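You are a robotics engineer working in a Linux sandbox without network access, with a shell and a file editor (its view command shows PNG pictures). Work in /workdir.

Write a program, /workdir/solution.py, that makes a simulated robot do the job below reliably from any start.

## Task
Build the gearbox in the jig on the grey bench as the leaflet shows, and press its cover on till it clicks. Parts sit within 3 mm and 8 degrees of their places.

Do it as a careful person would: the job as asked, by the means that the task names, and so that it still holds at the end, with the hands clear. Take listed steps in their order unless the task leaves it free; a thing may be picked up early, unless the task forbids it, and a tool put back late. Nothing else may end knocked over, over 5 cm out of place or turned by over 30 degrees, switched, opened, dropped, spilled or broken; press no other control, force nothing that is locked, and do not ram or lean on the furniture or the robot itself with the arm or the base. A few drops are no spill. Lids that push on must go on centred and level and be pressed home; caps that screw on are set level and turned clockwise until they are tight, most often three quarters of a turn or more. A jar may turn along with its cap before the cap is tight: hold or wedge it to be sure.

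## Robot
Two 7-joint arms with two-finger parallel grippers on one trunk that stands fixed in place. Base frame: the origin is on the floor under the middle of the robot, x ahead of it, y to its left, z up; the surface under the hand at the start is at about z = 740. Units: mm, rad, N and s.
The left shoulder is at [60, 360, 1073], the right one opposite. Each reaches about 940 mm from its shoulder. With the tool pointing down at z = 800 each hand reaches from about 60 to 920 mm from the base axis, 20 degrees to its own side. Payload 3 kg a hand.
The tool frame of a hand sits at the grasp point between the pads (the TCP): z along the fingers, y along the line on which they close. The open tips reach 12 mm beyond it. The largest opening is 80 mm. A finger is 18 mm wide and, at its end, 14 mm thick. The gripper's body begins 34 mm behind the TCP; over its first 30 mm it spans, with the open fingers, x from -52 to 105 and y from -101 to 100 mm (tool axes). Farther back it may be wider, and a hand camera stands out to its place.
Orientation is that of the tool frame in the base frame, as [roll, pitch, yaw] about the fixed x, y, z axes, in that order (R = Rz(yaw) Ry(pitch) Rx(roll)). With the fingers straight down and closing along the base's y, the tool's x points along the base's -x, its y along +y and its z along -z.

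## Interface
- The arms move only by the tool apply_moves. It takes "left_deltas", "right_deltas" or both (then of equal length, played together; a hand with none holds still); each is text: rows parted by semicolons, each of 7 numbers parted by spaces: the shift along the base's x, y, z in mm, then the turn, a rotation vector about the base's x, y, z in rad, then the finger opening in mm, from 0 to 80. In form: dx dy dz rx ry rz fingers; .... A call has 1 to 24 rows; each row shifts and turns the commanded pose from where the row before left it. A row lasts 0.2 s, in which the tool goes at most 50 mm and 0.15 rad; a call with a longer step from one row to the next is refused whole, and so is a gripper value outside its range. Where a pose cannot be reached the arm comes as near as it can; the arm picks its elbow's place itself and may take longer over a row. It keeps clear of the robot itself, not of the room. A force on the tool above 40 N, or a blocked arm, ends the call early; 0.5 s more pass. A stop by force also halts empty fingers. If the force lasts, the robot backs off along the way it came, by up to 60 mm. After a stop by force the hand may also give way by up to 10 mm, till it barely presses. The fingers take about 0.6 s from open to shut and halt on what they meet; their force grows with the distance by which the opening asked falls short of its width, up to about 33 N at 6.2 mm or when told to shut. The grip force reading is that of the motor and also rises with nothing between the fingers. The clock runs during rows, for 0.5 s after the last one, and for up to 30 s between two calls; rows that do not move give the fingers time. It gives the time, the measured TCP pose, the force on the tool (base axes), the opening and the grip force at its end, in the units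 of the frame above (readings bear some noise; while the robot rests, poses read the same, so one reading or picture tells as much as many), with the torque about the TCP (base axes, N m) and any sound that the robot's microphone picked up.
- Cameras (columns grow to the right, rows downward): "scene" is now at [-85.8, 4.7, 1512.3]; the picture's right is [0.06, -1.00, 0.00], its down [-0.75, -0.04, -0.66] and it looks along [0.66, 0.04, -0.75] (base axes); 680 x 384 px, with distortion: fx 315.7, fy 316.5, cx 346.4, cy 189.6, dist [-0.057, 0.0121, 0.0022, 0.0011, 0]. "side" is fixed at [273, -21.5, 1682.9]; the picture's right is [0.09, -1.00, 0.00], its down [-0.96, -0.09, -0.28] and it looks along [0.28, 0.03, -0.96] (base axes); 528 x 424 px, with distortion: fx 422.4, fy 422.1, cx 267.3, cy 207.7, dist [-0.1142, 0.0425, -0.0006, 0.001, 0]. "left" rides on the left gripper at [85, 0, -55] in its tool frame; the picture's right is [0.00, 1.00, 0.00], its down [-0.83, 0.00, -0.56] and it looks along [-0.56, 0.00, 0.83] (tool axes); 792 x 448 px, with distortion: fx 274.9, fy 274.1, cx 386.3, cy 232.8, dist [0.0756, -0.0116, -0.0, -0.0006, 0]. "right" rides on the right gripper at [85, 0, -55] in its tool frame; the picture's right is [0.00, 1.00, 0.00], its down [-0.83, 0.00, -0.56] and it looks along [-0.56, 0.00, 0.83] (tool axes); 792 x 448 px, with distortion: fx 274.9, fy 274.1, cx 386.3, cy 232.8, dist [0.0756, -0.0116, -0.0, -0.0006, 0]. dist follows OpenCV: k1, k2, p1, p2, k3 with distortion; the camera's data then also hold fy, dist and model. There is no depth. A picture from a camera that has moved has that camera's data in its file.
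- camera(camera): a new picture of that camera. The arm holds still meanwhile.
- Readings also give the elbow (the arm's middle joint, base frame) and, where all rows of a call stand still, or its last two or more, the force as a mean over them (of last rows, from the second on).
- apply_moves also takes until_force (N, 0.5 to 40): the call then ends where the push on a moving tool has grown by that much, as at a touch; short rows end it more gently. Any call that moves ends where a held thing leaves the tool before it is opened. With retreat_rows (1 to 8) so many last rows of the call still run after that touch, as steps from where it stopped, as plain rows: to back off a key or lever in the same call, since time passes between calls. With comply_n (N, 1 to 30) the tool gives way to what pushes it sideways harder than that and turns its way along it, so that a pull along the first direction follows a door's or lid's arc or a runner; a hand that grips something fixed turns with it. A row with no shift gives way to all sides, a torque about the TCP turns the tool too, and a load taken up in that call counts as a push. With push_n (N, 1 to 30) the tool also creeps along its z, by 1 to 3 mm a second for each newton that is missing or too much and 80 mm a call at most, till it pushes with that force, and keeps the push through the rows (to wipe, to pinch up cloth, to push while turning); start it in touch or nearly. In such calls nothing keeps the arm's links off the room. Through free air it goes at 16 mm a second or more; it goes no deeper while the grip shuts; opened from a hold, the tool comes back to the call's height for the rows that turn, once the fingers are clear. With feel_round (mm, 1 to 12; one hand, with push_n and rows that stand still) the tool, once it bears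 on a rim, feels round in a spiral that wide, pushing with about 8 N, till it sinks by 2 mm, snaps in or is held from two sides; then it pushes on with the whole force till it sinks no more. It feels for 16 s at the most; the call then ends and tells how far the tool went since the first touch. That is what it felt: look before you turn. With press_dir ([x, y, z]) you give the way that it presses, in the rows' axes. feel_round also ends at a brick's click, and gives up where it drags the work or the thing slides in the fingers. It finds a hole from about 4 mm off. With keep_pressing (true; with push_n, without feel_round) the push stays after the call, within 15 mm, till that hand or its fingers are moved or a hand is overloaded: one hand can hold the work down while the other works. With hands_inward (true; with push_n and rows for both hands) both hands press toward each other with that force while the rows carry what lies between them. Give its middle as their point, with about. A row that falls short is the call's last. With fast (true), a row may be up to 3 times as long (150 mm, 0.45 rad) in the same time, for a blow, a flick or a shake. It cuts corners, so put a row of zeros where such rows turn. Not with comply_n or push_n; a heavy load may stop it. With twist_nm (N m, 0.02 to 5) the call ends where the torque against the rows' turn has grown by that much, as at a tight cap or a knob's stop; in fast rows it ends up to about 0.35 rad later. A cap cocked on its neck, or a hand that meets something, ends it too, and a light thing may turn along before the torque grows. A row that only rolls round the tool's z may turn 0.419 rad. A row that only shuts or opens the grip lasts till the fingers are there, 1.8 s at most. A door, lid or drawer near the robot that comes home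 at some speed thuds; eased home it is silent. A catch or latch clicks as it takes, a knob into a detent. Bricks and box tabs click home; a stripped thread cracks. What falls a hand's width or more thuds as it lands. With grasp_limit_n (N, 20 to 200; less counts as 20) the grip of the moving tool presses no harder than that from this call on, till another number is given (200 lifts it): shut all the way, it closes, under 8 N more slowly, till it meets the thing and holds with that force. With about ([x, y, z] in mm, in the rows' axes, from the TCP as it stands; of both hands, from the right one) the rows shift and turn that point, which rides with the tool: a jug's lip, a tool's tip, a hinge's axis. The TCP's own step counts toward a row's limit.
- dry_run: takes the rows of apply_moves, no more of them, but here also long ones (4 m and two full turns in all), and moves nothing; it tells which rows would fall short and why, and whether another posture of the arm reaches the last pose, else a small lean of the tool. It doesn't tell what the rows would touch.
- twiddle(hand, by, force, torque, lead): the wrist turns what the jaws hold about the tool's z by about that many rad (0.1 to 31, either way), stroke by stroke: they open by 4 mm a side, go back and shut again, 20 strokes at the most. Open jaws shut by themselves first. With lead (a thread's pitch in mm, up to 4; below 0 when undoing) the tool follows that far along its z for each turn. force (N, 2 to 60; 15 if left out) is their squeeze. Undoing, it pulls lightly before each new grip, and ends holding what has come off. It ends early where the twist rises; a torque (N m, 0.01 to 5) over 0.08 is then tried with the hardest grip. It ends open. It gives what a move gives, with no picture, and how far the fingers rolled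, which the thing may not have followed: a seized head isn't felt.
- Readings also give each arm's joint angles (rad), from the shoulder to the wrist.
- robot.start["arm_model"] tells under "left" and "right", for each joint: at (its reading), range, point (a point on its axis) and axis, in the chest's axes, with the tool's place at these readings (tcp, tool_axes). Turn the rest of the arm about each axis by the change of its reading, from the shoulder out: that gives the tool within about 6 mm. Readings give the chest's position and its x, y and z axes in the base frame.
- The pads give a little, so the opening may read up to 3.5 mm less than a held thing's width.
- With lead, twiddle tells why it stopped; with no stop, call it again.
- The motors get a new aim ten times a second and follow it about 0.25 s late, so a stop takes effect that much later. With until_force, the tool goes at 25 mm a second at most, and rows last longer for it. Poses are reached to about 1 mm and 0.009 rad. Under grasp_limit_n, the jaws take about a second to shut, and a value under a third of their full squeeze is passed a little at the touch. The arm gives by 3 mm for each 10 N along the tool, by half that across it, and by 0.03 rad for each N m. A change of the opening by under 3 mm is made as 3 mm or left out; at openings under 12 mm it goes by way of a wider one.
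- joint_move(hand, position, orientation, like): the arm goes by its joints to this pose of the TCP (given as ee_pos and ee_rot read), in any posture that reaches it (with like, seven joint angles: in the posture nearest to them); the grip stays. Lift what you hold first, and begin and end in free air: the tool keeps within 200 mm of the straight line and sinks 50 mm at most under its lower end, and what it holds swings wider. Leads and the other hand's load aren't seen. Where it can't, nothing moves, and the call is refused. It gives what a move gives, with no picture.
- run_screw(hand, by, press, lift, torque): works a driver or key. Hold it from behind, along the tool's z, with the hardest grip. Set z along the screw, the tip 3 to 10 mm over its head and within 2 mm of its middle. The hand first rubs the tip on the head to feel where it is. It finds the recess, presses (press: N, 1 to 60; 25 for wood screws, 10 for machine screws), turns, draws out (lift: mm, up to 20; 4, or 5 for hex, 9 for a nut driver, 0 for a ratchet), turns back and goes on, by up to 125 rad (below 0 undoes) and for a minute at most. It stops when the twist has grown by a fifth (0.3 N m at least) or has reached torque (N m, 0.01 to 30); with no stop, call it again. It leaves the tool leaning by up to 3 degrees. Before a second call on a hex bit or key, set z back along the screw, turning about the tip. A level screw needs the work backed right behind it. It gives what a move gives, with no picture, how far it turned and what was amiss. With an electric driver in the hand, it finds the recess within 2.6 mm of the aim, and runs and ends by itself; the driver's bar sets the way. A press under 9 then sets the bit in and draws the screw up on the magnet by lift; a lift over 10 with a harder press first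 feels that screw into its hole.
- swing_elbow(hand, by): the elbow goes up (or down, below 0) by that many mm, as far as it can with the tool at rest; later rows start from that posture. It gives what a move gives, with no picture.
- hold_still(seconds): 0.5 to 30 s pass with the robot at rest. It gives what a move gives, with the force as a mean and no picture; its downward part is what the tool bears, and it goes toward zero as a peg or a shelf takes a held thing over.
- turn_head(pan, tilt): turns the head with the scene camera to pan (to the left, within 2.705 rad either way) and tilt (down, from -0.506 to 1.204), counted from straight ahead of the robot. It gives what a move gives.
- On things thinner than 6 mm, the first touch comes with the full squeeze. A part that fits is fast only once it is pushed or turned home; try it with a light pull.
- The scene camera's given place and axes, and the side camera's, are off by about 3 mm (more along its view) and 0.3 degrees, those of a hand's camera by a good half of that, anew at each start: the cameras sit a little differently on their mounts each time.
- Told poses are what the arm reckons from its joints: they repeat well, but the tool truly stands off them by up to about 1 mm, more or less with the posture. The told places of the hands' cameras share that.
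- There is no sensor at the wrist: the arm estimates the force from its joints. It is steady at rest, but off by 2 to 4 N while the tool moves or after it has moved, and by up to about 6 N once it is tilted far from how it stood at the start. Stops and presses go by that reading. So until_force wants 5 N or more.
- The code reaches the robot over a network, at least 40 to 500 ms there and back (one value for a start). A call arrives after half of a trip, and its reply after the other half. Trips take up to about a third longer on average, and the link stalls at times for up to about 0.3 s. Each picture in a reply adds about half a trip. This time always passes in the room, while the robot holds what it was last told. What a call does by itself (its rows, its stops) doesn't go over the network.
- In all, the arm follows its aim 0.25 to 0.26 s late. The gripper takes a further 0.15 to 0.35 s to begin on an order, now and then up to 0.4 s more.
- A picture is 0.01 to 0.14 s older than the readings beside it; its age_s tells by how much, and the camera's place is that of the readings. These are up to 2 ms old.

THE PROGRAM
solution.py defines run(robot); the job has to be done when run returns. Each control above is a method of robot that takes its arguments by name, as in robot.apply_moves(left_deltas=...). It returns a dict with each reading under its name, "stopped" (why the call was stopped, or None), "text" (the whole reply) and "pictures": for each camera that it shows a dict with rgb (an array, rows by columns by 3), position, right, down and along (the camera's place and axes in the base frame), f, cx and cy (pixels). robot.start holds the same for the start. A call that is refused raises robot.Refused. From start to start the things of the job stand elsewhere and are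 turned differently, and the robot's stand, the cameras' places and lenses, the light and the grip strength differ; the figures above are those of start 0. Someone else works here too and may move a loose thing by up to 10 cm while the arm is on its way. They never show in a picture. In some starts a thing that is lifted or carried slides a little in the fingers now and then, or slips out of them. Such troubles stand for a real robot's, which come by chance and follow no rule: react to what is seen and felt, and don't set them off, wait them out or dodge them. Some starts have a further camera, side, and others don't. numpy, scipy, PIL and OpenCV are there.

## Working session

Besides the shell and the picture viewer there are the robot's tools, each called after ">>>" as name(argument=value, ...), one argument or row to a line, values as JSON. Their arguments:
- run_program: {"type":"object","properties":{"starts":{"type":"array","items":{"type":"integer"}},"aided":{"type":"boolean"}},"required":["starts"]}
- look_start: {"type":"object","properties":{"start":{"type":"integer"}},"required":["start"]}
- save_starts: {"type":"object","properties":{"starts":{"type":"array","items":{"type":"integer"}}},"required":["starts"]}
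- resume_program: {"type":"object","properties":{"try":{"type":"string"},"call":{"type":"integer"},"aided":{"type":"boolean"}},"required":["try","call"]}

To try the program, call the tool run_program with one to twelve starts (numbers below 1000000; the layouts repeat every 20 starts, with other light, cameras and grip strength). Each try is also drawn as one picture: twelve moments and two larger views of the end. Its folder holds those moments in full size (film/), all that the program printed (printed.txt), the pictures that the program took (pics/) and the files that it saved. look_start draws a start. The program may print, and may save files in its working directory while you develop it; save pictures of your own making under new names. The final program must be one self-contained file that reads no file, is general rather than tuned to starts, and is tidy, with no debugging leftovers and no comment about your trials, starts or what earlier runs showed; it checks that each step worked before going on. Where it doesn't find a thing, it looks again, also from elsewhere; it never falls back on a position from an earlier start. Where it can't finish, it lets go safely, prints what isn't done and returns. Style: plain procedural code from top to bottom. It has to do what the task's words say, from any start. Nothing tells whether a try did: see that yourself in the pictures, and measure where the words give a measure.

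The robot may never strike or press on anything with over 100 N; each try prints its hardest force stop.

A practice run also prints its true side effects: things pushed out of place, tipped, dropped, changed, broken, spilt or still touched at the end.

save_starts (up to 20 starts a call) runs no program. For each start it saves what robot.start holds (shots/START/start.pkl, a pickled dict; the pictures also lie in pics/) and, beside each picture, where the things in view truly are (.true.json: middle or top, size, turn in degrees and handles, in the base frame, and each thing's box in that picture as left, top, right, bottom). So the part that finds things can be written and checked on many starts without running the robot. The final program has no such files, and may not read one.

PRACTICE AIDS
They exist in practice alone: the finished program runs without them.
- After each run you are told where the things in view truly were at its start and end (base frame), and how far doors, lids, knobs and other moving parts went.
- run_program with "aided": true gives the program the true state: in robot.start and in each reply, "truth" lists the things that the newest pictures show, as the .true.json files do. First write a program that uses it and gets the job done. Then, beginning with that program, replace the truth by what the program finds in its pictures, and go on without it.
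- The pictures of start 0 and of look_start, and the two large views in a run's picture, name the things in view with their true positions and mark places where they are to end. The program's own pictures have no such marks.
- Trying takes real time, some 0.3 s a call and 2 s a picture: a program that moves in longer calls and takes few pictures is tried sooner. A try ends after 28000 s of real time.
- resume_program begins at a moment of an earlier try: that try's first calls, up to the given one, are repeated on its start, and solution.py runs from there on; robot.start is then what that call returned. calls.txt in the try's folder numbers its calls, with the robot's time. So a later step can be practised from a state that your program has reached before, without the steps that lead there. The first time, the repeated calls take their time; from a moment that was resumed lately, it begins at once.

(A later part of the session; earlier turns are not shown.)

```bash
cd /workdir; cat dev/motion.py; cat dev/task.py
```

```text
# ---------------------------------------------------------------- moving

PARKING = {"left": (400, 500, 1000), "right": (330, -600, 950)}


def tool(hand):
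    frame = shift(*state["readings"][hand + "_ee_pos"])
    frame[:3, :3] = Rotation.from_euler("xyz", state["readings"][hand + "_ee_rot"]).as_matrix()
    return frame


def opening(hand):
    return state["readings"][hand + "_finger_gap"]


def push_on(hand):
    return np.linalg.norm(state["readings"][hand + "_wrist_force"])


def holding(hand, width):
    return state["readings"][hand + "_finger_force"] > 5 and opening(hand) > max(0.5, width - 3.7)


def upright(x, y, z, yaw=0.0):
    return shift(x, y, z) @ turn("z", yaw) @ DOWN


def steps(start, end, pace):
    """The straight way from start to end in equal steps: their count, and the shift and turn of each."""
    travel = end[:3, 3] - start[:3, 3]
    twist = Rotation.from_matrix(end[:3, :3] @ start[:3, :3].T).as_rotvec()
    count = int(max(1, np.ceil(np.linalg.norm(travel) / pace), np.ceil(np.linalg.norm(twist) / 0.14)))
    return count, travel / count, twist / count


def deltas(hand, rows):
    return {hand + "_deltas": "; ".join(" ".join("%.5f" % value for value in row) for row in rows)}


def play(hand, rows, **options):
    for first in range(0, len(rows), 24):
        state["readings"] = state["robot"].apply_moves(**deltas(hand, rows[first:first + 24]), **options)
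        state["sounds"] += str(state["readings"].get("heard") or "")
        if state["readings"]["stopped"]:
            return False
    return True


def go(hand, *frames, pace=40.0, **options):
    """Moves through the frames in straight lines. Returns whether the hand got there unhindered."""
    rows, start, gap = [], state["aim"][hand], state["gap"][hand]
    if np.any(np.abs(difference(start, tool(hand))) > [1.5] * 3 + [0.015] * 3):
        start = tool(hand)
    for frame in frames:
        count, travel, twist = steps(start, frame, pace)
        rows += [[*travel, *twist, gap]] * count + [[0] * 6 + [gap]]
        start = frame
    arrived = play(hand, rows, **options) and np.all(np.abs(difference(start, tool(hand))) < [4] * 3 + [0.04] * 3)
    state["aim"][hand] = start if arrived else tool(hand)
    return arrived


def grip(hand, gap):
    state["gap"][hand] = gap
    play(hand, [[0] * 6 + [gap]] * 2)
    return opening(hand)


def settle(hand, held, goal, within):
    """Brings held (a frame in the tool's axes) to goal, to within so many mm along the goal's axes.

    The joints move in small steps, so slightly different aims are tried till one lands well.
    """
    bias = np.zeros(6)
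    for attempt in range(40):
        dither = state["random"].uniform(-1, 1, 6) * [0.2, 0.2, 0.2, 0.005, 0.005, 0.005] * (attempt > 0)
        if not go(hand, nudged(goal, bias + dither) @ inverse(held), pace=8) or push_on(hand) > 10:
            return False
        error = difference(goal, tool(hand) @ held)
        if np.all(np.abs(error[:3]) <= np.array(within) * (1 + attempt / np.array([25, 25, 10]))):
            return True
        bias = np.clip(bias - error / (attempt + 3), *np.outer([-1, 1], [1.5, 1.5, 0.7] + [0.015] * 3))
    return False


def swing(hand, start, end):
    """Frames on the way from start to end, such that the wrist turns within its range."""
    first, last = wrist_angle(hand, start), wrist_angle(hand, end)
    frames = []
    for share in (1 / 3, 2 / 3):
        frame = shift(*(start[:3, 3] + share * (end[:3, 3] - start[:3, 3]))) @ DOWN
        frames.append(frame @ turn("z", wrist_angle(hand, frame) - first - share * (last - first)))
    return (frames if abs(last - first) > 120 else []) + [end]


def way_room(hand, frames, pieces):
    """The least room that the hand has on its way through the frames."""
    least, start = 5.0, tool(hand)
    for frame in frames:
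        count, travel, twist = steps(start, frame, 20)
        for k in range(1, count + 1):
            between = spin(k * twist) @ start
            between[:3, 3] = start[:3, 3] + k * travel
            least = min(least, room(between, [state["gap"][hand]], pieces))
        start = frame
    return least


def travel(hand, goal, without=None):
    """Goes to goal over the things on the bench, drawing back from tall ones where it has to."""
    start, pieces, ways = tool(hand), obstacles(without), []
    for back, height in ((0, 810), (0, 840), (50, 840), (100, 860), (170, 880)):
        up, over = (shift(z=max(0.0, height - frame[2, 3])) @ frame for frame in (start, goal))
        frames = [up, shift(-back) @ up] + swing(hand, shift(-back) @ up, shift(-back) @ over) + [over, goal]
        frames = [frame for frame, last in zip(frames, [start] + frames) if np.abs(frame - last).max() > 1e-6]
        ways.append((way_room(hand, frames, pieces), frames))
        if ways[-1][0] >= min(5.0, room(goal, [state["gap"][hand]], pieces)) - 0.5:
            break
    least, frames = max(ways, key=lambda way: way[0])
    return least > -2 and go(hand, *frames)


def in_reach(hand, goal):
    rows, start = [], tool(hand)
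    for frame in swing(hand, start, shift(z=50) @ goal) + [goal]:
        count, travel, twist = steps(start, frame, 40)
        rows.append([*count * travel, *count * twist, state["gap"][hand]])
        start = frame
    return "short" not in state["robot"].dry_run(**deltas(hand, rows))["text"]


def park(hand):
    return travel(hand, upright(*PARKING[hand]))


def use(hand):
    """Clears the work area of the other hand."""
    state["hand"] = hand
    for other, place in PARKING.items():
        if other != hand and np.linalg.norm(tool(other)[:3, 3] - place) > 10:
            park(other)


# ---------------------------------------------------------------- looking

def take_picture(camera):
    return state["robot"].camera(camera=camera)["pictures"][camera]


def look(hand):
    return make_view(take_picture(hand), tool(hand) @ state["mount"][hand], placed(fingers(opening(hand)), tool(hand)))


def look_from_head(pan, tilt):
    state["readings"] = state["robot"].turn_head(pan=pan, tilt=tilt)
    picture = take_picture("scene")
    camera = shift(*picture["position"])
    camera[:3, :3] = np.transpose([picture["right"], picture["down"], picture["along"]])
    return make_view(picture, camera)


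def calibrate(hand):
    shots = []
    for gap in (25, 80):
        grip(hand, gap)
        shots.append((take_picture(hand), opening(hand)))
    state["mount"][hand], share = fit_mount(shots)
    return share


def survey(x, offset):
    """Pictures of the whole work area from both hands."""
    views = []
    for hand, side in (("left", 1), ("right", -1)):
        use(hand)
        grip(hand, 80)
        for frame in [shift(x, side * (y + offset), 890) @ turn("y", 15) @ DOWN for y in (400, 280, 160, 40)] + [
                upright(x - 40, side * 130, 900)]:
            if travel(hand, frame):
                views.append(look(hand))
    return views


def viewpoints(hand, spot, yaw):
    """Three poses from which the hand sees the spot closely, turned as nearly to yaw as there is room for."""
    pieces = obstacles()
    choices = sorted((abs(twist) / 30 + back / 20 + rise / 15, twist, back, rise)
                     for twist in range(-150, 181, 30) for back in (0, 25, 50) for rise in (0, 25))
    for _, twist, back, rise in choices:
        frames = [shift(*spot[:2], max(spot[2], BENCH + 12) + 35 + rise) @ turn("z", yaw + twist)
                  @ shift(x - back, y) @ DOWN for x, y in ((0, -40), (0, 40), (15, 0))]
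        if all(strain(hand, frame) < 1 and room(frame, [80], pieces) > 3 for frame in frames):
            return frames
    return []


def look_round(hand, spot, yaw):
    use(hand)
    grip(hand, 80)
    return [look(hand) for frame in viewpoints(hand, spot, yaw) if travel(hand, frame)]


# ---------------------------------------------------------------- knowing where things are

SURVEYS = ((560, 0), (630, 45), (490, -30))


def middle_of(name, frame):
    corners = corners_of(MODELS[name])
    return carry(frame, (corners.min(axis=0) + corners.max(axis=0)) / 2)


def yaw_of(frame):
    """The turn of a tool pose about the upright, as upright() counts it."""
    return heading(frame[:3, 1]) - 90


def housing_yaw(hand):
    """The turn at which the hand works along the housing."""
    along = heading(state["housing"][:3, 0])
    return min(along, along + 180, key=lambda yaw: abs(wrist_angle(hand, upright(*state["housing"][:3, 3], yaw))))


def candidates(name, views):
    """The poses at which a survey may show the part, best first, leaving out what is known to be something else."""
    others = state["leaflets"] + [piece for piece in known_things(name) if piece["colour"] not in ("tan", "black")]
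    found = find_part(name, views, WORK_MIDDLE, WORK_REACH, known_things(name))
    return [frame for frame, share in found if share > 0.3 and distances(middle_of(name, frame), others) > 2]


def get_ready():
    """Calibrates the hands' cameras and finds the leaflets, the jig and the parts."""
    for hand, side in (("left", 1), ("right", -1)):
        go(hand, upright(400, side * 420, 1000))
    for hand, side in (("left", 1), ("right", -1)):
        for y in (420, 340, 480):
            if go(hand, upright(400, side * y, 850)) and calibrate(hand) > 0.4:
                break
        park(hand)
    head_view = look_from_head(-0.15, 0.8)
    for x, offset in SURVEYS:
        views = survey(x, offset)
        state["leaflets"] = [piece for frame in find_leaflets(head_view, views) for piece in placed(LEAFLET, frame @ shift(-3))]
        housing, share = find_kit(views)
        if share > 0.2:
            break
    else:
        return False
    state.update(jig=housing, housing=housing)
    for name in reversed(MODELS):
        for frame in candidates(name, views)[:1]:
            state["parts"][name] = frame
    state["clutter"] = find_clutter(views, obstacles())
    return True


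def in_housing(name):
    return name in state["parts"] and distances(
        middle_of(name, state["parts"][name]), placed(HOUSING, state["housing"])) < 12


def fit_housing(hand, views):
    """Notes where this hand sees the open housing. The parts in it keep their places in it."""
    before = state["housing"]
    around = placed(JIG, before) + [piece for name, frame in state["parts"].items() for piece in placed(MODELS[name], frame)]
    frame, share = fit(HOUSING, before, views, (3, 3, 3, 0.05, 0.05, 1), around=around, spacing=1)
    if share < 0.4 or np.any(np.abs(difference(state["jig"], frame)[:3]) > (6, 6, 3)):
        return False
    for name in list(filter(in_housing, MODELS)):
        state["parts"][name] = frame @ inverse(before) @ state["parts"][name]
    state.update(housing=frame, measured_by=hand)
    return True


def measure_housing(hand):
    """Measures the housing, which has some play in the jig, with the hand that is to put a part into it."""
    if state["measured_by"] != hand:
        views = look_round(hand, state["housing"][:3, 3], housing_yaw(hand))
        if len(views) > 1:
            fit_housing(hand, views)


def look_at(name, hand, yaw):
    """Looks closely where the part is thought to be. Notes its pose, or forgets it if the part isn't there."""
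    model = MODELS[name]
    for _ in range(3):
        views = look_round(hand, middle_of(name, state["parts"][name]), yaw)
        if len(views) < 2:
            break
        if in_housing(name) and not in_housing("cover"):
            fit_housing(hand, views)
        guess, known = state["parts"][name], known_things(name)
        spot = middle_of(name, guess)
        tilt = 0.3 if name == "motor" and not in_housing(name) else 4
        frame, share = fit(model, guess, views, (2, 2, 2, tilt, tilt, 4), around=known, spacing=0.4)
        reach = np.ptp(corners_of(model), axis=0).max() / 2 + 40
        found = [(levelled(name, frame), share + 0.05)] + find_part(name, views, spot[:2], (reach, reach), known)
        frame, share = max(found, key=lambda result: result[1] - np.linalg.norm(middle_of(name, result[0]) - spot) / 400)
        note(name, hand, views, found, guess)
        if share < (0.42 if name == "motor" else 0.52):
            break
        state["parts"][name] = frame
        state["clutter"] = [piece for piece in state["clutter"] if distances(middle_of(name, frame), [piece]) > 0]
        if np.linalg.norm(middle_of(name, frame) - spot) < 15:
            return True
    del state["parts"][name]
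    return False


def nearer_hand(frame):
    return "left" if frame[1, 3] > 0 else "right"


def search(name):
    """Looks for the part all over the bench."""
    for x, offset in SURVEYS:
        for frame in candidates(name, survey(x, offset))[:3]:
            state["parts"][name] = frame
            if look_at(name, nearer_hand(frame), 0):
                return True
    return False


def seated(name):
    """Whether the part was last seen, or put, well within the tolerance of its seat."""
    error = difference(state["housing"] @ SEATS[name], state["parts"][name])
    turned = np.degrees(np.linalg.norm(error[3:] * [0.5 if name == "plunger" else 1, 1, 1]))
    return np.linalg.norm(error[:3]) < (3 if name == "cover" else 2) and turned < 5.5


# ---------------------------------------------------------------- handling the parts

def reachable_plan(name, preferred):
    for _ in range(8):
        plan = choose(name, preferred, not (name == "cover" and in_housing(name)))
        if plan is None:
            break
        use(plan["hand"])
        short = [plan[key] for key in ("take", "put") if not in_reach(plan["hand"], plan[key])]
        if not short:
            return plan
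        state["doubts"] += [(plan["hand"], frame, np.inf) for frame in short]
    return None


def in_hand(name, hand, held):
    """How far the part is seen from where it should be before the hand (mm), and how well it is seen."""
    frame = tool(hand) @ held
    view, known = look(hand), known_things(name)
    seen, share = fit(MODELS[name], frame, [view], (1.5, 0.3, 1.5, 2, 3, 1), around=known, spacing=0.4)
    note_hand(name, hand, view, frame, seen, share)
    if len(outline(MODELS[name], frame, view, known, 1)[0]) < TELLING_OUTLINE:
        return 0.0, 1.0
    sight = unit(middle_of(name, frame) - view["camera"][:3, 3])
    return np.linalg.norm(np.cross(middle_of(name, seen) - middle_of(name, frame), sight)), share


def take(name, plan):
    """Grips and lifts the part. Returns its frame in the tool's axes, or None if the hand is empty."""
    hand, (width, wide) = plan["hand"], plan["gaps"]
    hover = plan["take"] @ shift(z=-16)
    grip(hand, wide)
    if not travel(hand, hover):
        return None
    off, share = in_hand(name, hand, inverse(tool(hand)) @ state["parts"][name])
    if share < 0.2 or off > 2:
        return None
    if not (go(hand, plan["take"], until_force=10) and settle(hand, np.eye(4), plan["take"], (0.4, 0.4, 0.3))):
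        go(hand, hover, pace=8)
        return None
    grip(hand, max(0.0, width - 4))
    miss = difference(plan["take"], tool(hand))
    held = shift(-miss[0], 0, -miss[2]) @ inverse(plan["held"])
    in_hand(name, hand, held)
    if holding(hand, width):
        go(hand, shift(z=18) @ tool(hand), pace=6)
    if holding(hand, width):
        return held
    let_go(hand, wide)
    return None


def let_go(hand, gap):
    grip(hand, gap)
    go(hand, shift(z=18) @ tool(hand), pace=8)


def put(name, plan, held):
    """Carries the part to its place, lowers it and lets go. Where the way is barred, it goes back to where it lay."""
    hand, (width, wide) = plan["hand"], plan["gaps"]
    goal = plan["put"] @ inverse(plan["held"])
    lowered = goal @ inverse(held)
    if travel(hand, shift(z=12) @ lowered, name):
        in_hand(name, hand, held)
        if go(hand, lowered, until_force=8) and plan["seats"]:
            settle(hand, held, goal, (0.4, 0.25, 0.5))
            if name == "cover":
                go(hand, shift(z=-6) @ tool(hand), until_force=5)
    elif holding(hand, width) and travel(hand, shift(z=12) @ plan["take"], name):
        go(hand, plan["take"], until_force=5)
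    frame = tool(hand) @ held
    if plan["seats"] and np.linalg.norm(frame[:3, 3] - goal[:3, 3]) < 8:
        frame = state["housing"] @ SEATS[name]
    state["parts"][name] = shift(z=min(0.0, RIM - frame[2, 3])) @ frame
    let_go(hand, wide)


def bring(name, done):
    """Moves the part toward its seat, by way of a free spot where need be, till a close look finds that done."""
    hand = state["hand"]
    for _ in range(14):
        if name not in state["parts"] and not search(name):
            return False
        plan = None if done(name) else reachable_plan(name, hand)
        if plan:
            hand = plan["hand"]
            if plan["seats"] and not in_housing(name):
                measure_housing(hand)
        elif not in_housing(name):
            hand = nearer_hand(state["parts"][name])
        if not look_at(name, hand, yaw_of(plan["take"]) if plan else housing_yaw(hand)):
            continue
        if done(name):
            state["measured_by"] = None
            return True
        plan = reachable_plan(name, hand)
        note_plan(name, plan)
        if plan is None:
            return False
        if plan["hand"] == hand and (state["measured_by"] == hand or not plan["seats"]):
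            state["doubts"].append((hand, plan["take"], 1.5))
            held = take(name, plan)
            if held is not None:
                put(name, plan, held)
        hand = plan["hand"]
    return False


def clicked():
    return "snap" in state["sounds"] or "click" in state["sounds"]


def press_cover():
    """Presses the middle of the cover with the shut fingers. Returns whether it was heard to snap home."""
    hand = state["hand"]
    above = upright(*carry(state["parts"]["cover"], (-3, 0, TIP + 16)), housing_yaw(hand))
    grip(hand, 0)
    if not travel(hand, above):
        return False
    state["sounds"] = ""
    go(hand, shift(z=-12) @ above, until_force=5)
    note_press(hand, 5)
    for force in (15, 25, 30):
        if not clicked():
            play(hand, [[0] * 7] * 6, push_n=force)
            note_press(hand, force)
    go(hand, shift(z=20) @ above)
    return clicked()


def build():
    """Does the job. Returns what is left undone, if anything."""
    if not get_ready():
        return "the jig was not found"
    inner = [name for name in MODELS if name != "cover"]
    for names in (inner + list(MODELS), MODELS, MODELS):
        for name in names:
            if not bring(name, seated):
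                return "the %s is not in its place" % name
        if press_cover():
            return None
        if not bring("cover", lambda name: not in_housing(name)):
            break
    return "the cover has not clicked"


def run(robot):
    state.clear()
    state.update(robot=robot, readings=robot.start, gap={"left": 80.0, "right": 80.0}, mount={}, parts={}, leaflets=[],
                 clutter=[], doubts=[], measured_by=None, hand="left", sounds="", random=np.random.default_rng(0))
    state["aim"] = {hand: tool(hand) for hand in SHOULDERS}
    undone = build()
    for hand in SHOULDERS:
        park(hand)
    print("Not finished: " + undone + "." if undone else "The gearbox is built and its cover has clicked.")
```

```bash
cd /workdir; cat dev/log.py dev/data.py dev/viz.py; cat /tmp/k.py /tmp/p.py /tmp/t4.py; ls; ls runs | tail -40; ls shots | head -30
```

```text
# DEBUG
import pickle, time
np.set_printoptions(precision=1, suppress=True, linewidth=170)
LOG, TR, KEEP = [], {}, []
NAMES = {'motor': 'pinion motor', 'crown gear': 'yellow crown gear', 'spur gear': 'blue spur gear', 'cam gear': 'green cam gear', 'plunger': 'white plunger', 'lever': 'black lever', 'cover': 'labelled cover', 'housing': 'open housing'}
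CALLS = [0]
def log(*a):
    with open('log.txt', 'a') as f: print('%4d %4.0f' % (CALLS[0], state['readings']['t']), *a, file=f)
def dd(a, b):
    d = difference(a, b); d[3:] *= 57.3; return d
def take_picture(camera):
    r = state["robot"].camera(camera=camera)
    for t in r.get('truth', []): TR[t['name']] = t
    return r["pictures"][camera]
def tr(name, F=None):
    t = TR.get(NAMES[name])
    if not t: return ''
    return 'T%s y%d t%d' % (np.array(t['centre']) - middle_of(name, F) if F is not None else np.array(t['centre']), t['yaw'], t['tilt'])
def keep(tag, views, name, frame, **k):
    with open('keep.pkl', 'ab') as f:
        pickle.dump(dict(tag=tag, views=[dict(v, maps={}, rgb=cv2.imencode('.png', v['rgb'])[1]) for v in views], name=name, frame=frame, housing=state['housing'], parts=dict(state['parts']), truth=dict(TR), call=CALLS[0], **k), f)
def descr(F):
    return '%s y%d p%d r%d' % (F[:3, 3], (yaw_of(F) + 180) % 360 - 180, np.degrees(np.arcsin(F[2, 0])), np.degrees(np.arcsin(F[2, 1])))
def note(name, hand, views, found, guess):
    F, s = max(found, key=lambda r: r[1])
    e = dd(state['housing'] @ SEATS[name], F)
    log('look', name, hand, ['%.2f' % r[1] for r in found], 'SEAT %s' % e if np.linalg.norm(e[:3]) < 15 else 'at %s moved %s' % (F[:3, 3], dd(guess, F)), tr(name, F), 'H', state['housing'][:3, 3])
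    keep('look', views, name, F, guess=guess)
def note_hand(name, hand, view, frame, seen, share):
    sight = unit(middle_of(name, frame) - view["camera"][:3, 3]); d = middle_of(name, seen) - middle_of(name, frame)
    r = view['camera'][:3, 0]; extra = ''
    H = state['housing']
    if np.linalg.norm(frame[:2, 3] - H[:2, 3]) < 45 and name != 'cover':
        around = placed(JIG, H) + placed(MODELS[name], frame) + [p for n, f in state['parts'].items() for p in placed(MODELS[n], f)]
        H2, s2 = fit(HOUSING, H, [view], (2, 2, .01, .01, .01, 1), around=around, spacing=1)
        extra = 'Hagain %s %.2f' % (dd(H @ shift(SEATS[name][0, 3]), H2 @ shift(SEATS[name][0, 3]))[[0, 1, 5]], s2)
    log('   hand', np.array([d @ r, d @ np.cross(sight, r), d @ sight]), dd(frame, seen)[3:], '%.2f' % share, 'gap', opening(hand), tr(name, frame), extra)
    keep('hand', [view], name, frame, tool=tool(hand), seen=seen)
def note_plan(name, p):
    if p is None: log('NO PLAN', name)
    else: log('plan', name, p['hand'], 'seat' if p['seats'] else 'RELAY', 'c%.1f' % p['cost'], p['gaps'], 'take', descr(p['take']), 'put', descr(p['put']), 'drop %.1f' % (p['put'] @ inverse(p['held']) - state['housing'] @ SEATS[name])[2, 3])
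def note_press(hand, force):
    log('press', force, '%.1f' % (tool(hand)[2, 3] - state['housing'][2, 3] - TIP), state['readings'].get('heard'), state['readings'][hand + '_wrist_force'])
class Spy:
    def __init__(self, robot): self.robot = robot; self.start = robot.start; self.Refused = robot.Refused
    def __getattr__(self, key):
        def call(**k):
            r = getattr(self.robot, key)(**k); CALLS[0] += 1
            if r.get('stopped') or r.get('heard'): log('!!', key, {a: b for a, b in k.items() if 'deltas' not in a}, r.get('stopped'), r.get('heard'))
            return r
        return call
def wrap(name, show=lambda r: not r):
    f = globals()[name]
    def g(*a, **k):
        r = f(*a, **k)
        if show(r): log('..', name, [x for x in a if isinstance(x, (str, int))], r if np.isscalar(r) or r is None else '')
        return r
    globals()[name] = g
for n in ('travel', 'settle', 'in_reach', 'look_at', 'fit_housing'): wrap(n)
wrap('take', lambda r: r is None); wrap('search', lambda r: True); wrap('calibrate', lambda r: True)
_ready = get_ready
def get_ready():
    r = _ready()
    t = TR.get('gearbox leaflet')
    if t:
        L = shift(*t['centre'][:2], 740) @ turn('z', t['yaw'] + 90) @ shift(-96.5)
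        log('leaflet', [carry(inverse(L), p['corners'][[0, 3]])[:, :2].ravel() for p in state['leaflets']])
    log('ready', [n for n in MODELS if n not in state['parts'] or NAMES[n] in TR and np.linalg.norm(np.array(TR[NAMES[n]]['centre']) - middle_of(n, state['parts'][n])) > 5], len(state['clutter']))
    return r
_run = run
def run(robot):
    t0 = time.time()
    _run(Spy(robot))
    log('end', round(time.time() - t0))
import sys; sys.path.insert(0,'/workdir/dev')
import pickle, numpy as np
from viz import *
def load(s):
    V,T,S,M=pickle.load(open(f'/workdir/survey/{s}.pkl','rb'))
    cam=np.eye(4); cam[:3,:3]=np.array([S['right'],S['down'],S['along']]).T; cam[:3,3]=S['position']
    return V,T,make_view(S,cam)
NAMES={'motor':'pinion motor','crown gear':'yellow crown gear','spur gear':'blue spur gear','cam gear':'green cam gear','plunger':'white plunger','lever':'black lever','cover':'labelled cover','housing':'open housing'}
def tframe(T,name):
    t=T[NAMES[name]]; F = shift(*t['centre']) @ turn('z', t['yaw'])
    if 'crown' in name: F = F @ turn('x', 20.5 if t['tilt']>10 else t['tilt'])
    if 'lever' in name: F = F @ (turn('y', t['tilt']) if t['tilt']<80 else turn('x',90)) @ shift(-5, 0, .75)
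    if 'cover' in name: F = F @ turn('x',t['tilt']) @ shift(0, 0, -4.5)
    if 'housing' in name: F = F @ shift(0, 0, 6)
    return F
def load2(s): return pickle.load(open(f'/workdir/survey2/{s}.pkl','rb'))
def dd(a,b):
    d=difference(a,b); d[3:]*=57.3; return d
def leaf(T):
    t=T['gearbox leaflet']; return shift(*t['centre'][:2],740)@turn('z',t['yaw']+90)@shift(-96.5)
def kept(run):
    out=[]
    with open(f'/workdir/runs/{run}/keep.pkl','rb') as f:
        while True:
            try: k=pickle.load(f)
            except EOFError: break
            for v in k['views']: v['rgb']=cv2.imdecode(v['rgb'],1)
            k['run']=run; out.append(k)
    return out
def known_of(k):
    p=placed(KIT+WALLS,k['housing'])
    for n,f in k['parts'].items():
        if n!=k['name']: p+=placed(MODELS[n],f)
    return p
import sys; sys.path.insert(0,'/workdir/dev')
import numpy as np, cv2
import core
from core import *
np.set_printoptions(precision=2, suppress=True, linewidth=170)
def zoom(view, target, w, h, s, marks=(), gamma=.75, right=None):
    """Virtual view centred on target with s px/mm; marks = list of (points, rgb)."""
    t=np.asarray(target,float); eye=view['camera'][:3,3]; d=t-eye; n=unit(d)
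    r=unit(np.cross(n,[0,0,1.])) if right is None else unit(np.asarray(right,float)-n*(n@np.asarray(right,float)))
    dn=np.cross(n,r)
    U,V=np.meshgrid((np.arange(int(w*s))+.5)/s-w/2,(np.arange(int(h*s))+.5)/s-h/2)
    im=sample(view['rgb'],project(view,t+U[...,None]*r+V[...,None]*dn))
    im=(255*(im/255.)**gamma).astype(np.uint8)
    for P,c in marks:
        if len(P)==0: continue
        Q=np.asarray(P)-eye; Q=Q*(d@d)/(Q@d)[:,None]-d
        for a,b in zip((Q@r+w/2)*s-.5,(Q@dn+h/2)*s-.5):
            if 0<=a<im.shape[1]-1 and 0<=b<im.shape[0]-1: im[int(round(b)),int(round(a))]=c
    return im
def over(view, model, frame, w, h, s, around=(), target=None, **k):
    P=outline(model,frame,view,around,2.5/s)[0]
    return zoom(view, frame[:3,3] if target is None else target, w,h,s,[(P,(0,255,255))],**k)
def flat(view, frame, w, h, s, gamma=.75):
    U,V=np.meshgrid((np.arange(int(w*s))+.5)/s-w/2,h/2-(np.arange(int(h*s))+.5)/s)
    im=sample(view['rgb'],project(view,carry(frame,np.stack([U,V,0*U],-1))))
    return (255*(im/255.)**gamma).astype(np.uint8)
def sheet(ims,cols,out='/tmp/a.png',labels=None):
    H=max(i.shape[0] for i in ims); W=max(i.shape[1] for i in ims)
    ims=[np.ascontiguousarray(np.pad(i,((0,H-i.shape[0]),(0,W-i.shape[1]),(0,0)))[:,:,::-1]) for i in ims]
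    if labels:
        for i,l in zip(ims,labels): cv2.putText(i,str(l),(3,14),0,0.45,(0,255,255),1)
    while len(ims)%cols: ims.append(ims[0]*0)
    cv2.imwrite(out,np.vstack([np.hstack(ims[i:i+cols]) for i in range(0,len(ims),cols)]))
import sys; sys.path.insert(0,'/workdir/dev')
from data import *
ims=[];lab=[]
for a in sys.argv[1:]:
    run,calls=a.split(':'); K=kept(run)
    for c in calls.split(','):
        seat=c.endswith('s'); c=int(c.rstrip('s'))
        for k in K:
            if k['call']==c:
                n=k['name']; F=k['housing']@SEATS[n] if seat else k['frame']; e=140 if n=='cover' else 50
                for v in k['views']:
                    ims.append(over(v,MODELS[n],F,e,e*.8,300/e,around=known_of(k),right=v['camera'][:3,0])); lab.append(f'{c} {n}')
sheet(ims,5 if len(ims)%3 else 3 if len(ims)<10 else 6,labels=lab)
import sys; sys.path.insert(0,'/workdir/dev')
from data import *
import time
exec(open('/workdir/dev/find.py').read())
exec(open('/workdir/dev/plan.py').read())
import os
def poses(s):
    f=f'/tmp/poses{s}.pkl'
    if not os.path.exists(f):
        V,T,S,C=load2(s); H=tframe(T,'housing'); P={}
        for n in MODELS:
            c=np.array(T[NAMES[n]]['centre'])
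            r=find_part(n,C[n],c[:2],(75,75) if n=='cover' else (35,35),placed(KIT+WALLS,H))
            P[n]=r[0][0] if r[0][1]>.46 else tframe(T,n)
            if r[0][1]<.55: print('low',s,n,r[0][1])
        pickle.dump((H,leaf(T),P),open(f,'wb'))
    return pickle.load(open(f,'rb'))
def descr(F): 
    return 'yaw %d tilt %d/%d'%(heading(F[:3,1])-90,np.degrees(np.arcsin(F[2,0])),np.degrees(np.arcsin(F[2,1])))
if __name__=='__main__':
  for s in map(int,sys.argv[1:]):
    H,L,P=poses(s)
    state['housing']=H
    state['doubts']=[]; state['clutter']=[]; state['leaflets']=placed(LEAFLET,L@shift(-3))+placed([block('',(315,900),(-120,135),(-20,16))],H)
    state['parts']={n:levelled(n,f) for n,f in P.items()}
    out=[]; t0=time.time()
    for n in MODELS:
        p=choose(n,None,True)
        if p is None: out.append(f'\n    {n}: NONE')
        elif not p['seats'] or p['cost']>9: out.append(f"\n    {n}: {'seat' if p['seats'] else 'RELAY'} {p['cost']:.1f} {p['hand']} w{p['gaps']} take {descr(p['take'])} room {room(p['take'],p['gaps'],obstacles(n)):.1f} strain {strain(p['hand'],p['take']):.2f} put {p['put'][:3,3].round()} {descr(p['put'])}")
        state['parts'][n]=H@SEATS[n]
    print(s,round(time.time()-t0,1),''.join(out),flush=True)
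import sys; sys.path.insert(0,'/workdir/dev')
from data import *
import time
exec(open('/workdir/dev/find.py').read())
def err(n,F,T):
    G=tframe(T,n); c=(5,0,-.75) if n=='lever' else (0,0,4.5) if n=='cover' else (0,0,0)
    ax=1 if 'gear' in n else 0
    return '%4.1f %3.0f/%3.0f'%(np.linalg.norm(carry(F,c)-carry(G,c)),np.degrees(np.arccos(np.clip(F[:3,ax]@G[:3,ax],-1,1))),np.degrees(np.arccos(np.clip(F[:3,2]@G[:3,2],-1,1))) if ax==0 else 0)
mode=sys.argv[1]
R={}
for s in map(int,sys.argv[2:]):
    V,T,S,C=load2(s)
    H=tframe(T,'housing'); known=placed(KIT+HOUSING,H); L=leaf(T)
    out=[]; t0=time.time()
    for n in MODELS:
        c=np.array(T[NAMES[n]]['centre'])
        r=find_part(n,V,(610,0),(260,440),known) if mode=='s' else find_part(n,C[n],c[:2]+(4,-3),(75,75) if n=='cover' else (35,35),known)
        R[s,n]=r
        out.append(f'{n[:3]} '+(err(n,r[0][0],T)+' '+'/'.join('%.2f'%x[1] for x in r[:2]) if r else 'none'))
    print('%2d %2.0fs'%(s,time.time()-t0),' | '.join(out),flush=True)
pickle.dump(R,open(f'/tmp/R{mode}.pkl','wb'))
build.sh
dev
pics
runs
shots
solution.py
start0
survey
survey2
017_start16
017_start17
017_start18
017_start19
018_start0
018_start1
018_start2
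018_start3
018_start4
018_start5
018_start6
018_start7
018_start8
018_start9
019_start10
019_start11
019_start12
019_start13
019_start14
019_start15
019_start16
019_start17
019_start18
019_start19
020_start6
021_start0
021_start14
022_start0
022_start12
022_start14
022_start5
023_start14
024_start12
025_start12
026_start20
026_start21
026_start24
026_start25
026_start26
026_start28
0
1
10
11
12
13
14
15
16
17
18
19
2
3
4
5
6
7
8
9
```

View /workdir/start0/pics/000_scene.png

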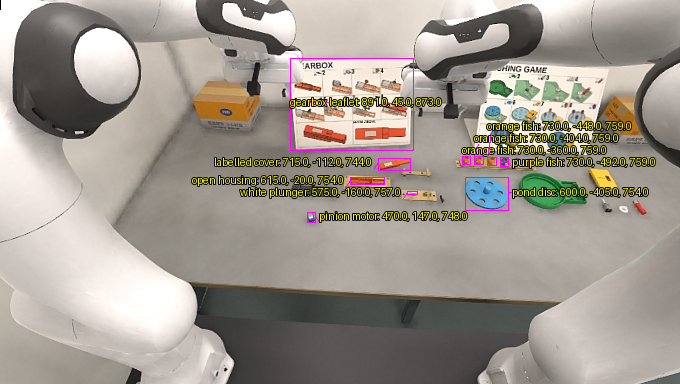

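```bash
cd /workdir; cut -c1-230 runs/026_start20/log.txt | head -60; ls runs/026_start20 runs/026_start20/film; cat shots/0/pics/000_side.true.json 2>/dev/null | head -c 3000
```

```text
   7   11 .. calibrate ['left'] 0.96428573
  13   19 .. calibrate ['right'] 0.96428573
  39   50 leaflet [array([ -71.8, -862. ,  -36.1, -443.5]), array([   9.4, -207.5,   12.2,  212.5])]
  39   50 ready [] 4
  55  102 look motor right ['0.67', '0.62', '0.22'] at [468.3 146.7 746.7] moved [-1.5 -0.1  0.9  0.  -0.7 -0.6] T[1.1 0.2 1.3] y16 t0 H [614.5 -20.2 759.8]
  57  102 plan motor right seat c1.0 (20, 26) take [466.4 146.1 757.1] y-163 p0 r0 put [614.5  19.4 772.9] y89 p0 r0 drop 6.0
  60  112    hand [ 0.   0.2 -0.3] [ 0.1 -1.2  0.2] 0.50 gap 26.0 T[1.1 0.2 1.3] y16 t0 
  69  122    hand [-0.   0.6  0.5] [ 0.5 -0.6  0.4] 0.64 gap 19.0 T[1.2 0.1 1.3] y17 t1 
  72  129    hand [-0.   0.6  0.5] [ 0.1 -0.9  0.1] 0.77 gap 19.0 T[0.5 0.8 1.8] y-90 t1 Hagain [ 0.9 -0.2  0.4] 0.86
  88  151 look motor right ['0.95'] SEAT [  1.1  -0.2   4.7  -0.8 -22.7   1.2] T[ 0.4 -0.1  0.6] y-89 t21 H [613.8 -19.8 759.8]
  90  151 plan motor right seat c12.6 (20, 26) take [613.7  21.5 770.4] y90 p16 r1 put [613.9  18.7 773.8] y89 p-5 r0 drop 7.0
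  93  157    hand [-0.1 -0.1  0. ] [ 0.1 -1.3 -0.2] 0.92 gap 26.0 T[ 0.4 -0.1  0.6] y-89 t21 Hagain [ 0.2  0.1 -0.1] 0.86
  97  161    hand [ 0.4 -0.1  0.7] [1.4 0.2 0.4] 0.84 gap 22.6 T[-0.1 -0.1  0.6] y-89 t21 Hagain [0.6 0.1 0.1] 0.80
 100  166    hand [0.2 1.3 1.5] [  0.5 -10.8   1.6] 0.75 gap 22.9 T[ 0.3 -0.3  2.1] y-88 t12 Hagain [-1.6 -3.1  2.5] 0.39
 101  166 !! apply_moves {'until_force': 8} stopped in row 2 (right hand): the force on the tool changed by as much as was asked; the commanded pose now lies on the row's line, as far along as the tool got None
 110  180 .. fit_housing ['right'] False
 110  180 look motor right ['0.41'] SEAT [ 2.4  0.   8.9  0.6 -2.3  1.7] T[0.1 2.1 2.6] y-88 t17 H [613.8 -19.8 759.8]
 110  180 .. look_at ['motor', 'right'] False
 182  276 .. search ['motor'] False
 184  282 end 401
runs/026_start20:
calls.txt
film
film.png
keep.pkl
log.txt
pics
printed.txt
solution.py

runs/026_start20/film:
00_0s.png
01_19s.png
02_34s.png
03_48s.png
04_91s.png
05_108s.png
06_129s.png
07_154s.png
08_186s.png
09_209s.png
10_250s.png
11_283s.png
{"time_s": 0.0, "things": [{"name": "pinion motor", "centre": [470.0, 147.0, 748.0], "size": [32.0, 20.0, 15.0], "yaw": 16.0, "tilt": 0, "foot_top_z": [740.0, 755.0], "box": [197, 228, 208, 243]}, {"name": "yellow crown gear", "centre": [730.0, 86.0, 745.0], "size": [13.0, 20.0, 13.0], "yaw": -7.0, "tilt": 22, "foot_top_z": [735.0, 755.0], "box": [237, 130, 245, 136]}, {"name": "blue spur gear", "centre": [575.0, 197.0, 760.0], "size": [9.0, 20.0, 9.0], "yaw": -90.0, "tilt": 0, "foot_top_z": [755.0, 765.0]}, {"name": "green cam gear", "centre": [575.0, 113.0, 760.0], "size": [11.0, 20.0, 11.0], "yaw": -90.0, "tilt": 0, "foot_top_z": [754.0, 766.0], "box": [219, 187, 224, 195]}, {"name": "white plunger", "centre":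 [575.0, -160.0, 757.0], "size": [30.0, 8.0, 7.0], "yaw": 90.0, "tilt": 0, "foot_top_z": [753.0, 760.0], "box": [333, 199, 347, 203]}, {"name": "black lever", "centre": [560.0, -256.0, 747.0], "size": [27.0, 6.0, 17.0], "yaw": 8.0, "tilt": 25, "foot_top_z": [733.0, 760.0], "box": [378, 206, 383, 217]}, {"name": "labelled cover", "centre": [715.0, -112.0, 744.0], "size": [110.0, 24.0, 9.0], "yaw": -69.0, "tilt": 0, "foot_top_z": [740.0, 749.0], "box": [299, 137, 340, 157]}, {"name": "open housing", "centre": [615.0, -20.0, 754.0], "size": [110.0, 24.0, 12.0], "yaw": -90.0, "tilt": 0, "foot_top_z": [748.0, 760.0], "box": [257, 172, 304, 186]}, {"name": "orange fish", "centre": [730.0, -360.0, 759.0], "size": [24.0, 24.0, 31.0], "yaw": -140.0, "tilt": 0, "foot_top_z": [744.0, 775.0]}, {"name": "pond disc", "centre": [600.0, -405.0, 754.0], "size": [130.0, 132.0, 28.0], "yaw": -90.0, "tilt": 0, "foot_top_z": [740.0, 768.0], "box": [439, 178, 470, 207]}, {"name": "orange fish", "centre": [730.0, -404.0, 759.0], "size": [24.0, 24.0, 31.0], "yaw": -90.0, "tilt": 0, "foot_top_z": [744.0, 775.0]}, {"name": "gearbox leaflet", "centre": [891.0, 45.0, 873.0], "size": [420.0, 193.0, 265.0], "yaw": -83.0, "tilt": 0, "foot_top_z": [740.0, 1005.0], "box": [158, -17, 367, 115]}, {"name": "orange fish", "centre": [730.0, -448.0, 759.0], "size": [24.0, 24.0, 31.0], "yaw": -40.0, "tilt": 0, "foot_top_z": [744.0, 775.0]}, {"name": "purple fish", "centre": [730.0, -492.0, 759.0], "size": [24.0, 24.0, 31.0], "yaw": -115.0, "tilt": 0, "foot_top_z": [744.0, 775.0]}]}
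```

```bash
cd /workdir; export OMP_NUM_THREADS=1; for s in 21 24 25 26 28; do echo == $s; grep -n -m8 -E "motor|hand" runs/026_start$s/log.txt | cut -c1-200; done; python /tmp/k.py 026_start20:55,72,88,88s
```

```text
== 21
5:  49   92 look motor left ['0.85', '0.80'] at [695.   93.6 747.6] moved [-0.7 -0.4 -0.3  0.  -0.2  1.6] T[-0.  -0.1  0.4] y-93 t0 H [666.5 -19.6 760.5]
6:  51   92 plan motor left RELAY c17.0 (31, 37) take [695.   93.1 756.5] y-2 p0 r0 put [550.  -20.5 757.4] y0 p0 r0 drop -8.9
7:  54  102    hand [-0.2  0.1 -0.6] [ 1.4 -0.1 -0.5] 0.87 gap 37.2 T[-0.  -0.1  0.4] y-93 t0 
8:  58  106    hand [-0.3  0.3 -0.6] [ 2.5  0.3 -0.1] 0.85 gap 30.9 T[0.  0.1 0.4] y-93 t0 
9:  60  108 !! apply_moves {} stopped in row 3 (left hand): the held thing left the tool; the commanded pose is now the measured one None
10:  60  110 .. travel ['left', 'motor'] False
11:  78  132 look motor left ['0.12', '0.71'] at [694.7  92.5 747.4] moved [-17.4  23.8 -12.5   0.3  -0.    1.6] T[0.3 0.  0.6] y-90 t0 H [665.1 -19.9 760.3]
12:  85  145 look motor left ['0.79', '0.74'] at [695.   92.7 747.9] moved [-0.1  0.3  0.5 -0.1  0.  -0.7] T[-0.  -0.1  0.1] y-90 t0 H [665.1 -19.9 760.3]
== 24
5:  57   97 look motor left ['0.05', '0.73'] at [573.7 135.6 745.8] moved [59.3 40.2 -2.3  0.   0.2  2.8] T[-0.9 -2.1  2.2] y66 t0 H [664.3  30.2 759.5]
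6:  64  107 look motor left ['0.79', '0.74'] at [573.  134.  746.7] moved [-1.7 -0.   0.9  0.1 -0.3  1.3] T[-0.2 -0.5  1.3] y66 t0 H [664.3  30.2 759.5]
7:  66  107 plan motor left seat c4.7 (20, 26) take [572.2 132.2 757.1] y66 p0 r0 put [664.4  69.8 772.7] y-90 p0 r0 drop 6.0
8:  69  114    hand [0.2 0.4 1.2] [ 0.1 -0.7 -0.2] 0.73 gap 26.2 T[-0.2 -0.5  1.3] y66 t0 
9:  76  121    hand [0.5 0.4 1.3] [ 0.5 -0.6  1.3] 0.76 gap 18.9 T[-0.3 -0.5  1.3] y66 t0 
10:  80  129    hand [0.1 0.4 1.9] [-0.2 -0.6 -0.1] 0.98 gap 18.9 T[0.9 1.5 1.3] y-90 t0 Hagain [ 0.2 -0.3  0.1] 0.91
11:  92  143 look motor left ['1.00', '0.96'] SEAT [ 0.5 -0.2  0.1 -0.2  0.5  0.9] T[0.8 0.1 0.1] y-89 t0 H [664.3  31.3 760. ]
14: 107  184    hand [ 0.1 -0.   0. ] [-0.5 -0.3 -0.2] 0.94 gap 19.3 T[0.4 0.4 0.5] y71 t26 
== 25
5:  57  104 look motor left ['0.62', '0.57'] at [494.  157.1 747.2] moved [0.8 0.4 0.6 0.  0.1 0.3] T[-0.2 -1.6  0.8] y74 t0 H [615.1 -19.6 760.3]
6:  59  104 plan motor left seat c7.8 (20, 26) take [493.5 155.1 757.6] y74 p0 r0 put [615.1  20.  773.4] y-89 p0 r0 drop 6.0
7:  62  112    hand [ 0.1 -0.1  1.4] [ 0.2 -1.2  0.7] 0.68 gap 26.1 T[-0.2 -1.6  0.8] y74 t0 
8:  70  121    hand [1.  0.3 1.1] [ 2.6 -0.2  3.6] 0.77 gap 18.9 T[-0.6 -1.5  0.8] y74 t0 
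9:  74  130    hand [-0.1  0.4  2. ] [ 0.2 -0.4 -0.4] 0.95 gap 18.9 T[-0.7  1.3  0.4] y-91 t0 Hagain [-0.5  0.2 -0.1] 0.94
10:  85  144 look motor left ['1.02', '0.97'] SEAT [ 0.1  0.4  0.1  0.2  0.3 -0.4] T[ 0.3 -0.  -0.3] y-91 t0 H [615.2 -19.  760.5]
13: 106  175    hand [-0.2  0.1 -0.1] [1.2 0.6 0.6] 0.93 gap 8.7 T[-0.3  0.3 -0.3] y-56 t22 
14: 113  183    hand [-0.1  0.1 -1.1] [0.9 0.1 1.2] 0.86 gap 1.2 T[-0.2 -0.5 -0.2] y-56 t20 
== 26
5:  48   87 look motor right ['0.05', '0.73'] at [446.3 181.9 745.8] moved [38.2 50.5 -1.2 -0.   0.1  5.2] T[ 0.9 -1.4  2.2] y108 t0 H [615.1 -19.9 760.1]
6:  55   98 look motor right ['0.73', '0.68'] at [447.  180.7 747.4] moved [-1.4 -0.3  1.7  0.1 -0.   0.6] T[ 0.2 -0.3  0.6] y108 t0 H [615.1 -19.9 760.1]
7:  57   98 plan motor right RELAY c16.4 (20, 26) take [447.7 178.9 757.8] y108 p0 r0 put [498.3 -19.  758.9] y-30 p0 r0 drop -8.4
8:  60  107    hand [-0.1  0.   1.5] [-0.2 -0.6 -0.2] 0.88 gap 26.5 T[ 0.2 -0.3  0.6] y108 t0 
9:  66  113    hand [-0.   0.2  2.1] [-0.1 -0.5 -0.3] 0.99 gap 19.0 T[ 0.2 -0.2  0.6] y108 t0 
10:  70  121    hand [-0.   0.2  2. ] [-0.5 -0.4  0.1] 0.83 gap 19.0 T[0.1 0.1 0.4] y-30 t1 
11:  89  148 look motor right ['0.72', '0.67'] at [498.5 -18.3 747.1] moved [-0.4 -0.  -1.7 -0.  -0.5 -0.3] T[ 0.  -0.4  0.9] y-30 t0 H [615.  -20.  759.8]
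12:  91  148 plan motor right seat c1.0 (20, 26) take [496.7 -17.2 757.4] y149 p0 r0 put [615.1  19.6 773. ] y89 p0 r0 drop 6.0
== 28
5:  55  114 look motor right ['0.65', '0.60'] at [680.  -14.9 747.3] moved [-1.3 -0.1 -1.1  0.  -0.3 -1.2] T[-0.6 -1.7  0.7] y-135 t0 H [614.9 -18.7 760.5]
6:  57  114 plan motor right seat c1.0 (20, 26) take [681.4 -13.4 757.7] y45 p0 r0 put [614.9  21.  773.6] y90 p0 r0 drop 6.0
7:  60  123    hand [ 0.1 -0.  -0.3] [-0.2 -1.   0.1] 0.60 gap 26.3 T[-0.6 -1.7  0.7] y-135 t0 
8:  64  129    hand [0.  0.3 0.4] [ 0.6 -0.  -0.3] 0.70 gap 18.9 T[ 0.2 -1.5  0.7] y-135 t1 
9:  67  135    hand [0.1 0.3 1.3] [-0.4  0.9 -0.6] 0.72 gap 18.9 T[ 0.3 -1.2  0.7] y-90 t0 Hagain [ 0.3 -0.1  0. ] 0.87
10:  83  160 look motor right ['0.85'] SEAT [ -0.6   0.    4.6   0.5 -20.6   0.7] T[ 0.6 -1.8  0.3] y-90 t19 H [615.4 -17.9 760.1]
11:  85  160 plan motor right seat c10.1 (20, 26) take [615.2  24.9 770.8] y90 p14 r0 put [615.3  20.6 774.2] y90 p-5 r0 drop 7.0
12:  88  167    hand [ 0.4  0.2 -0.4] [ 0.  -0.9 -0.3] 0.86 gap 25.5 T[ 0.6 -1.8  0.3] y-90 t19 Hagain [-0.4 -0.4  0.1] 0.77
```

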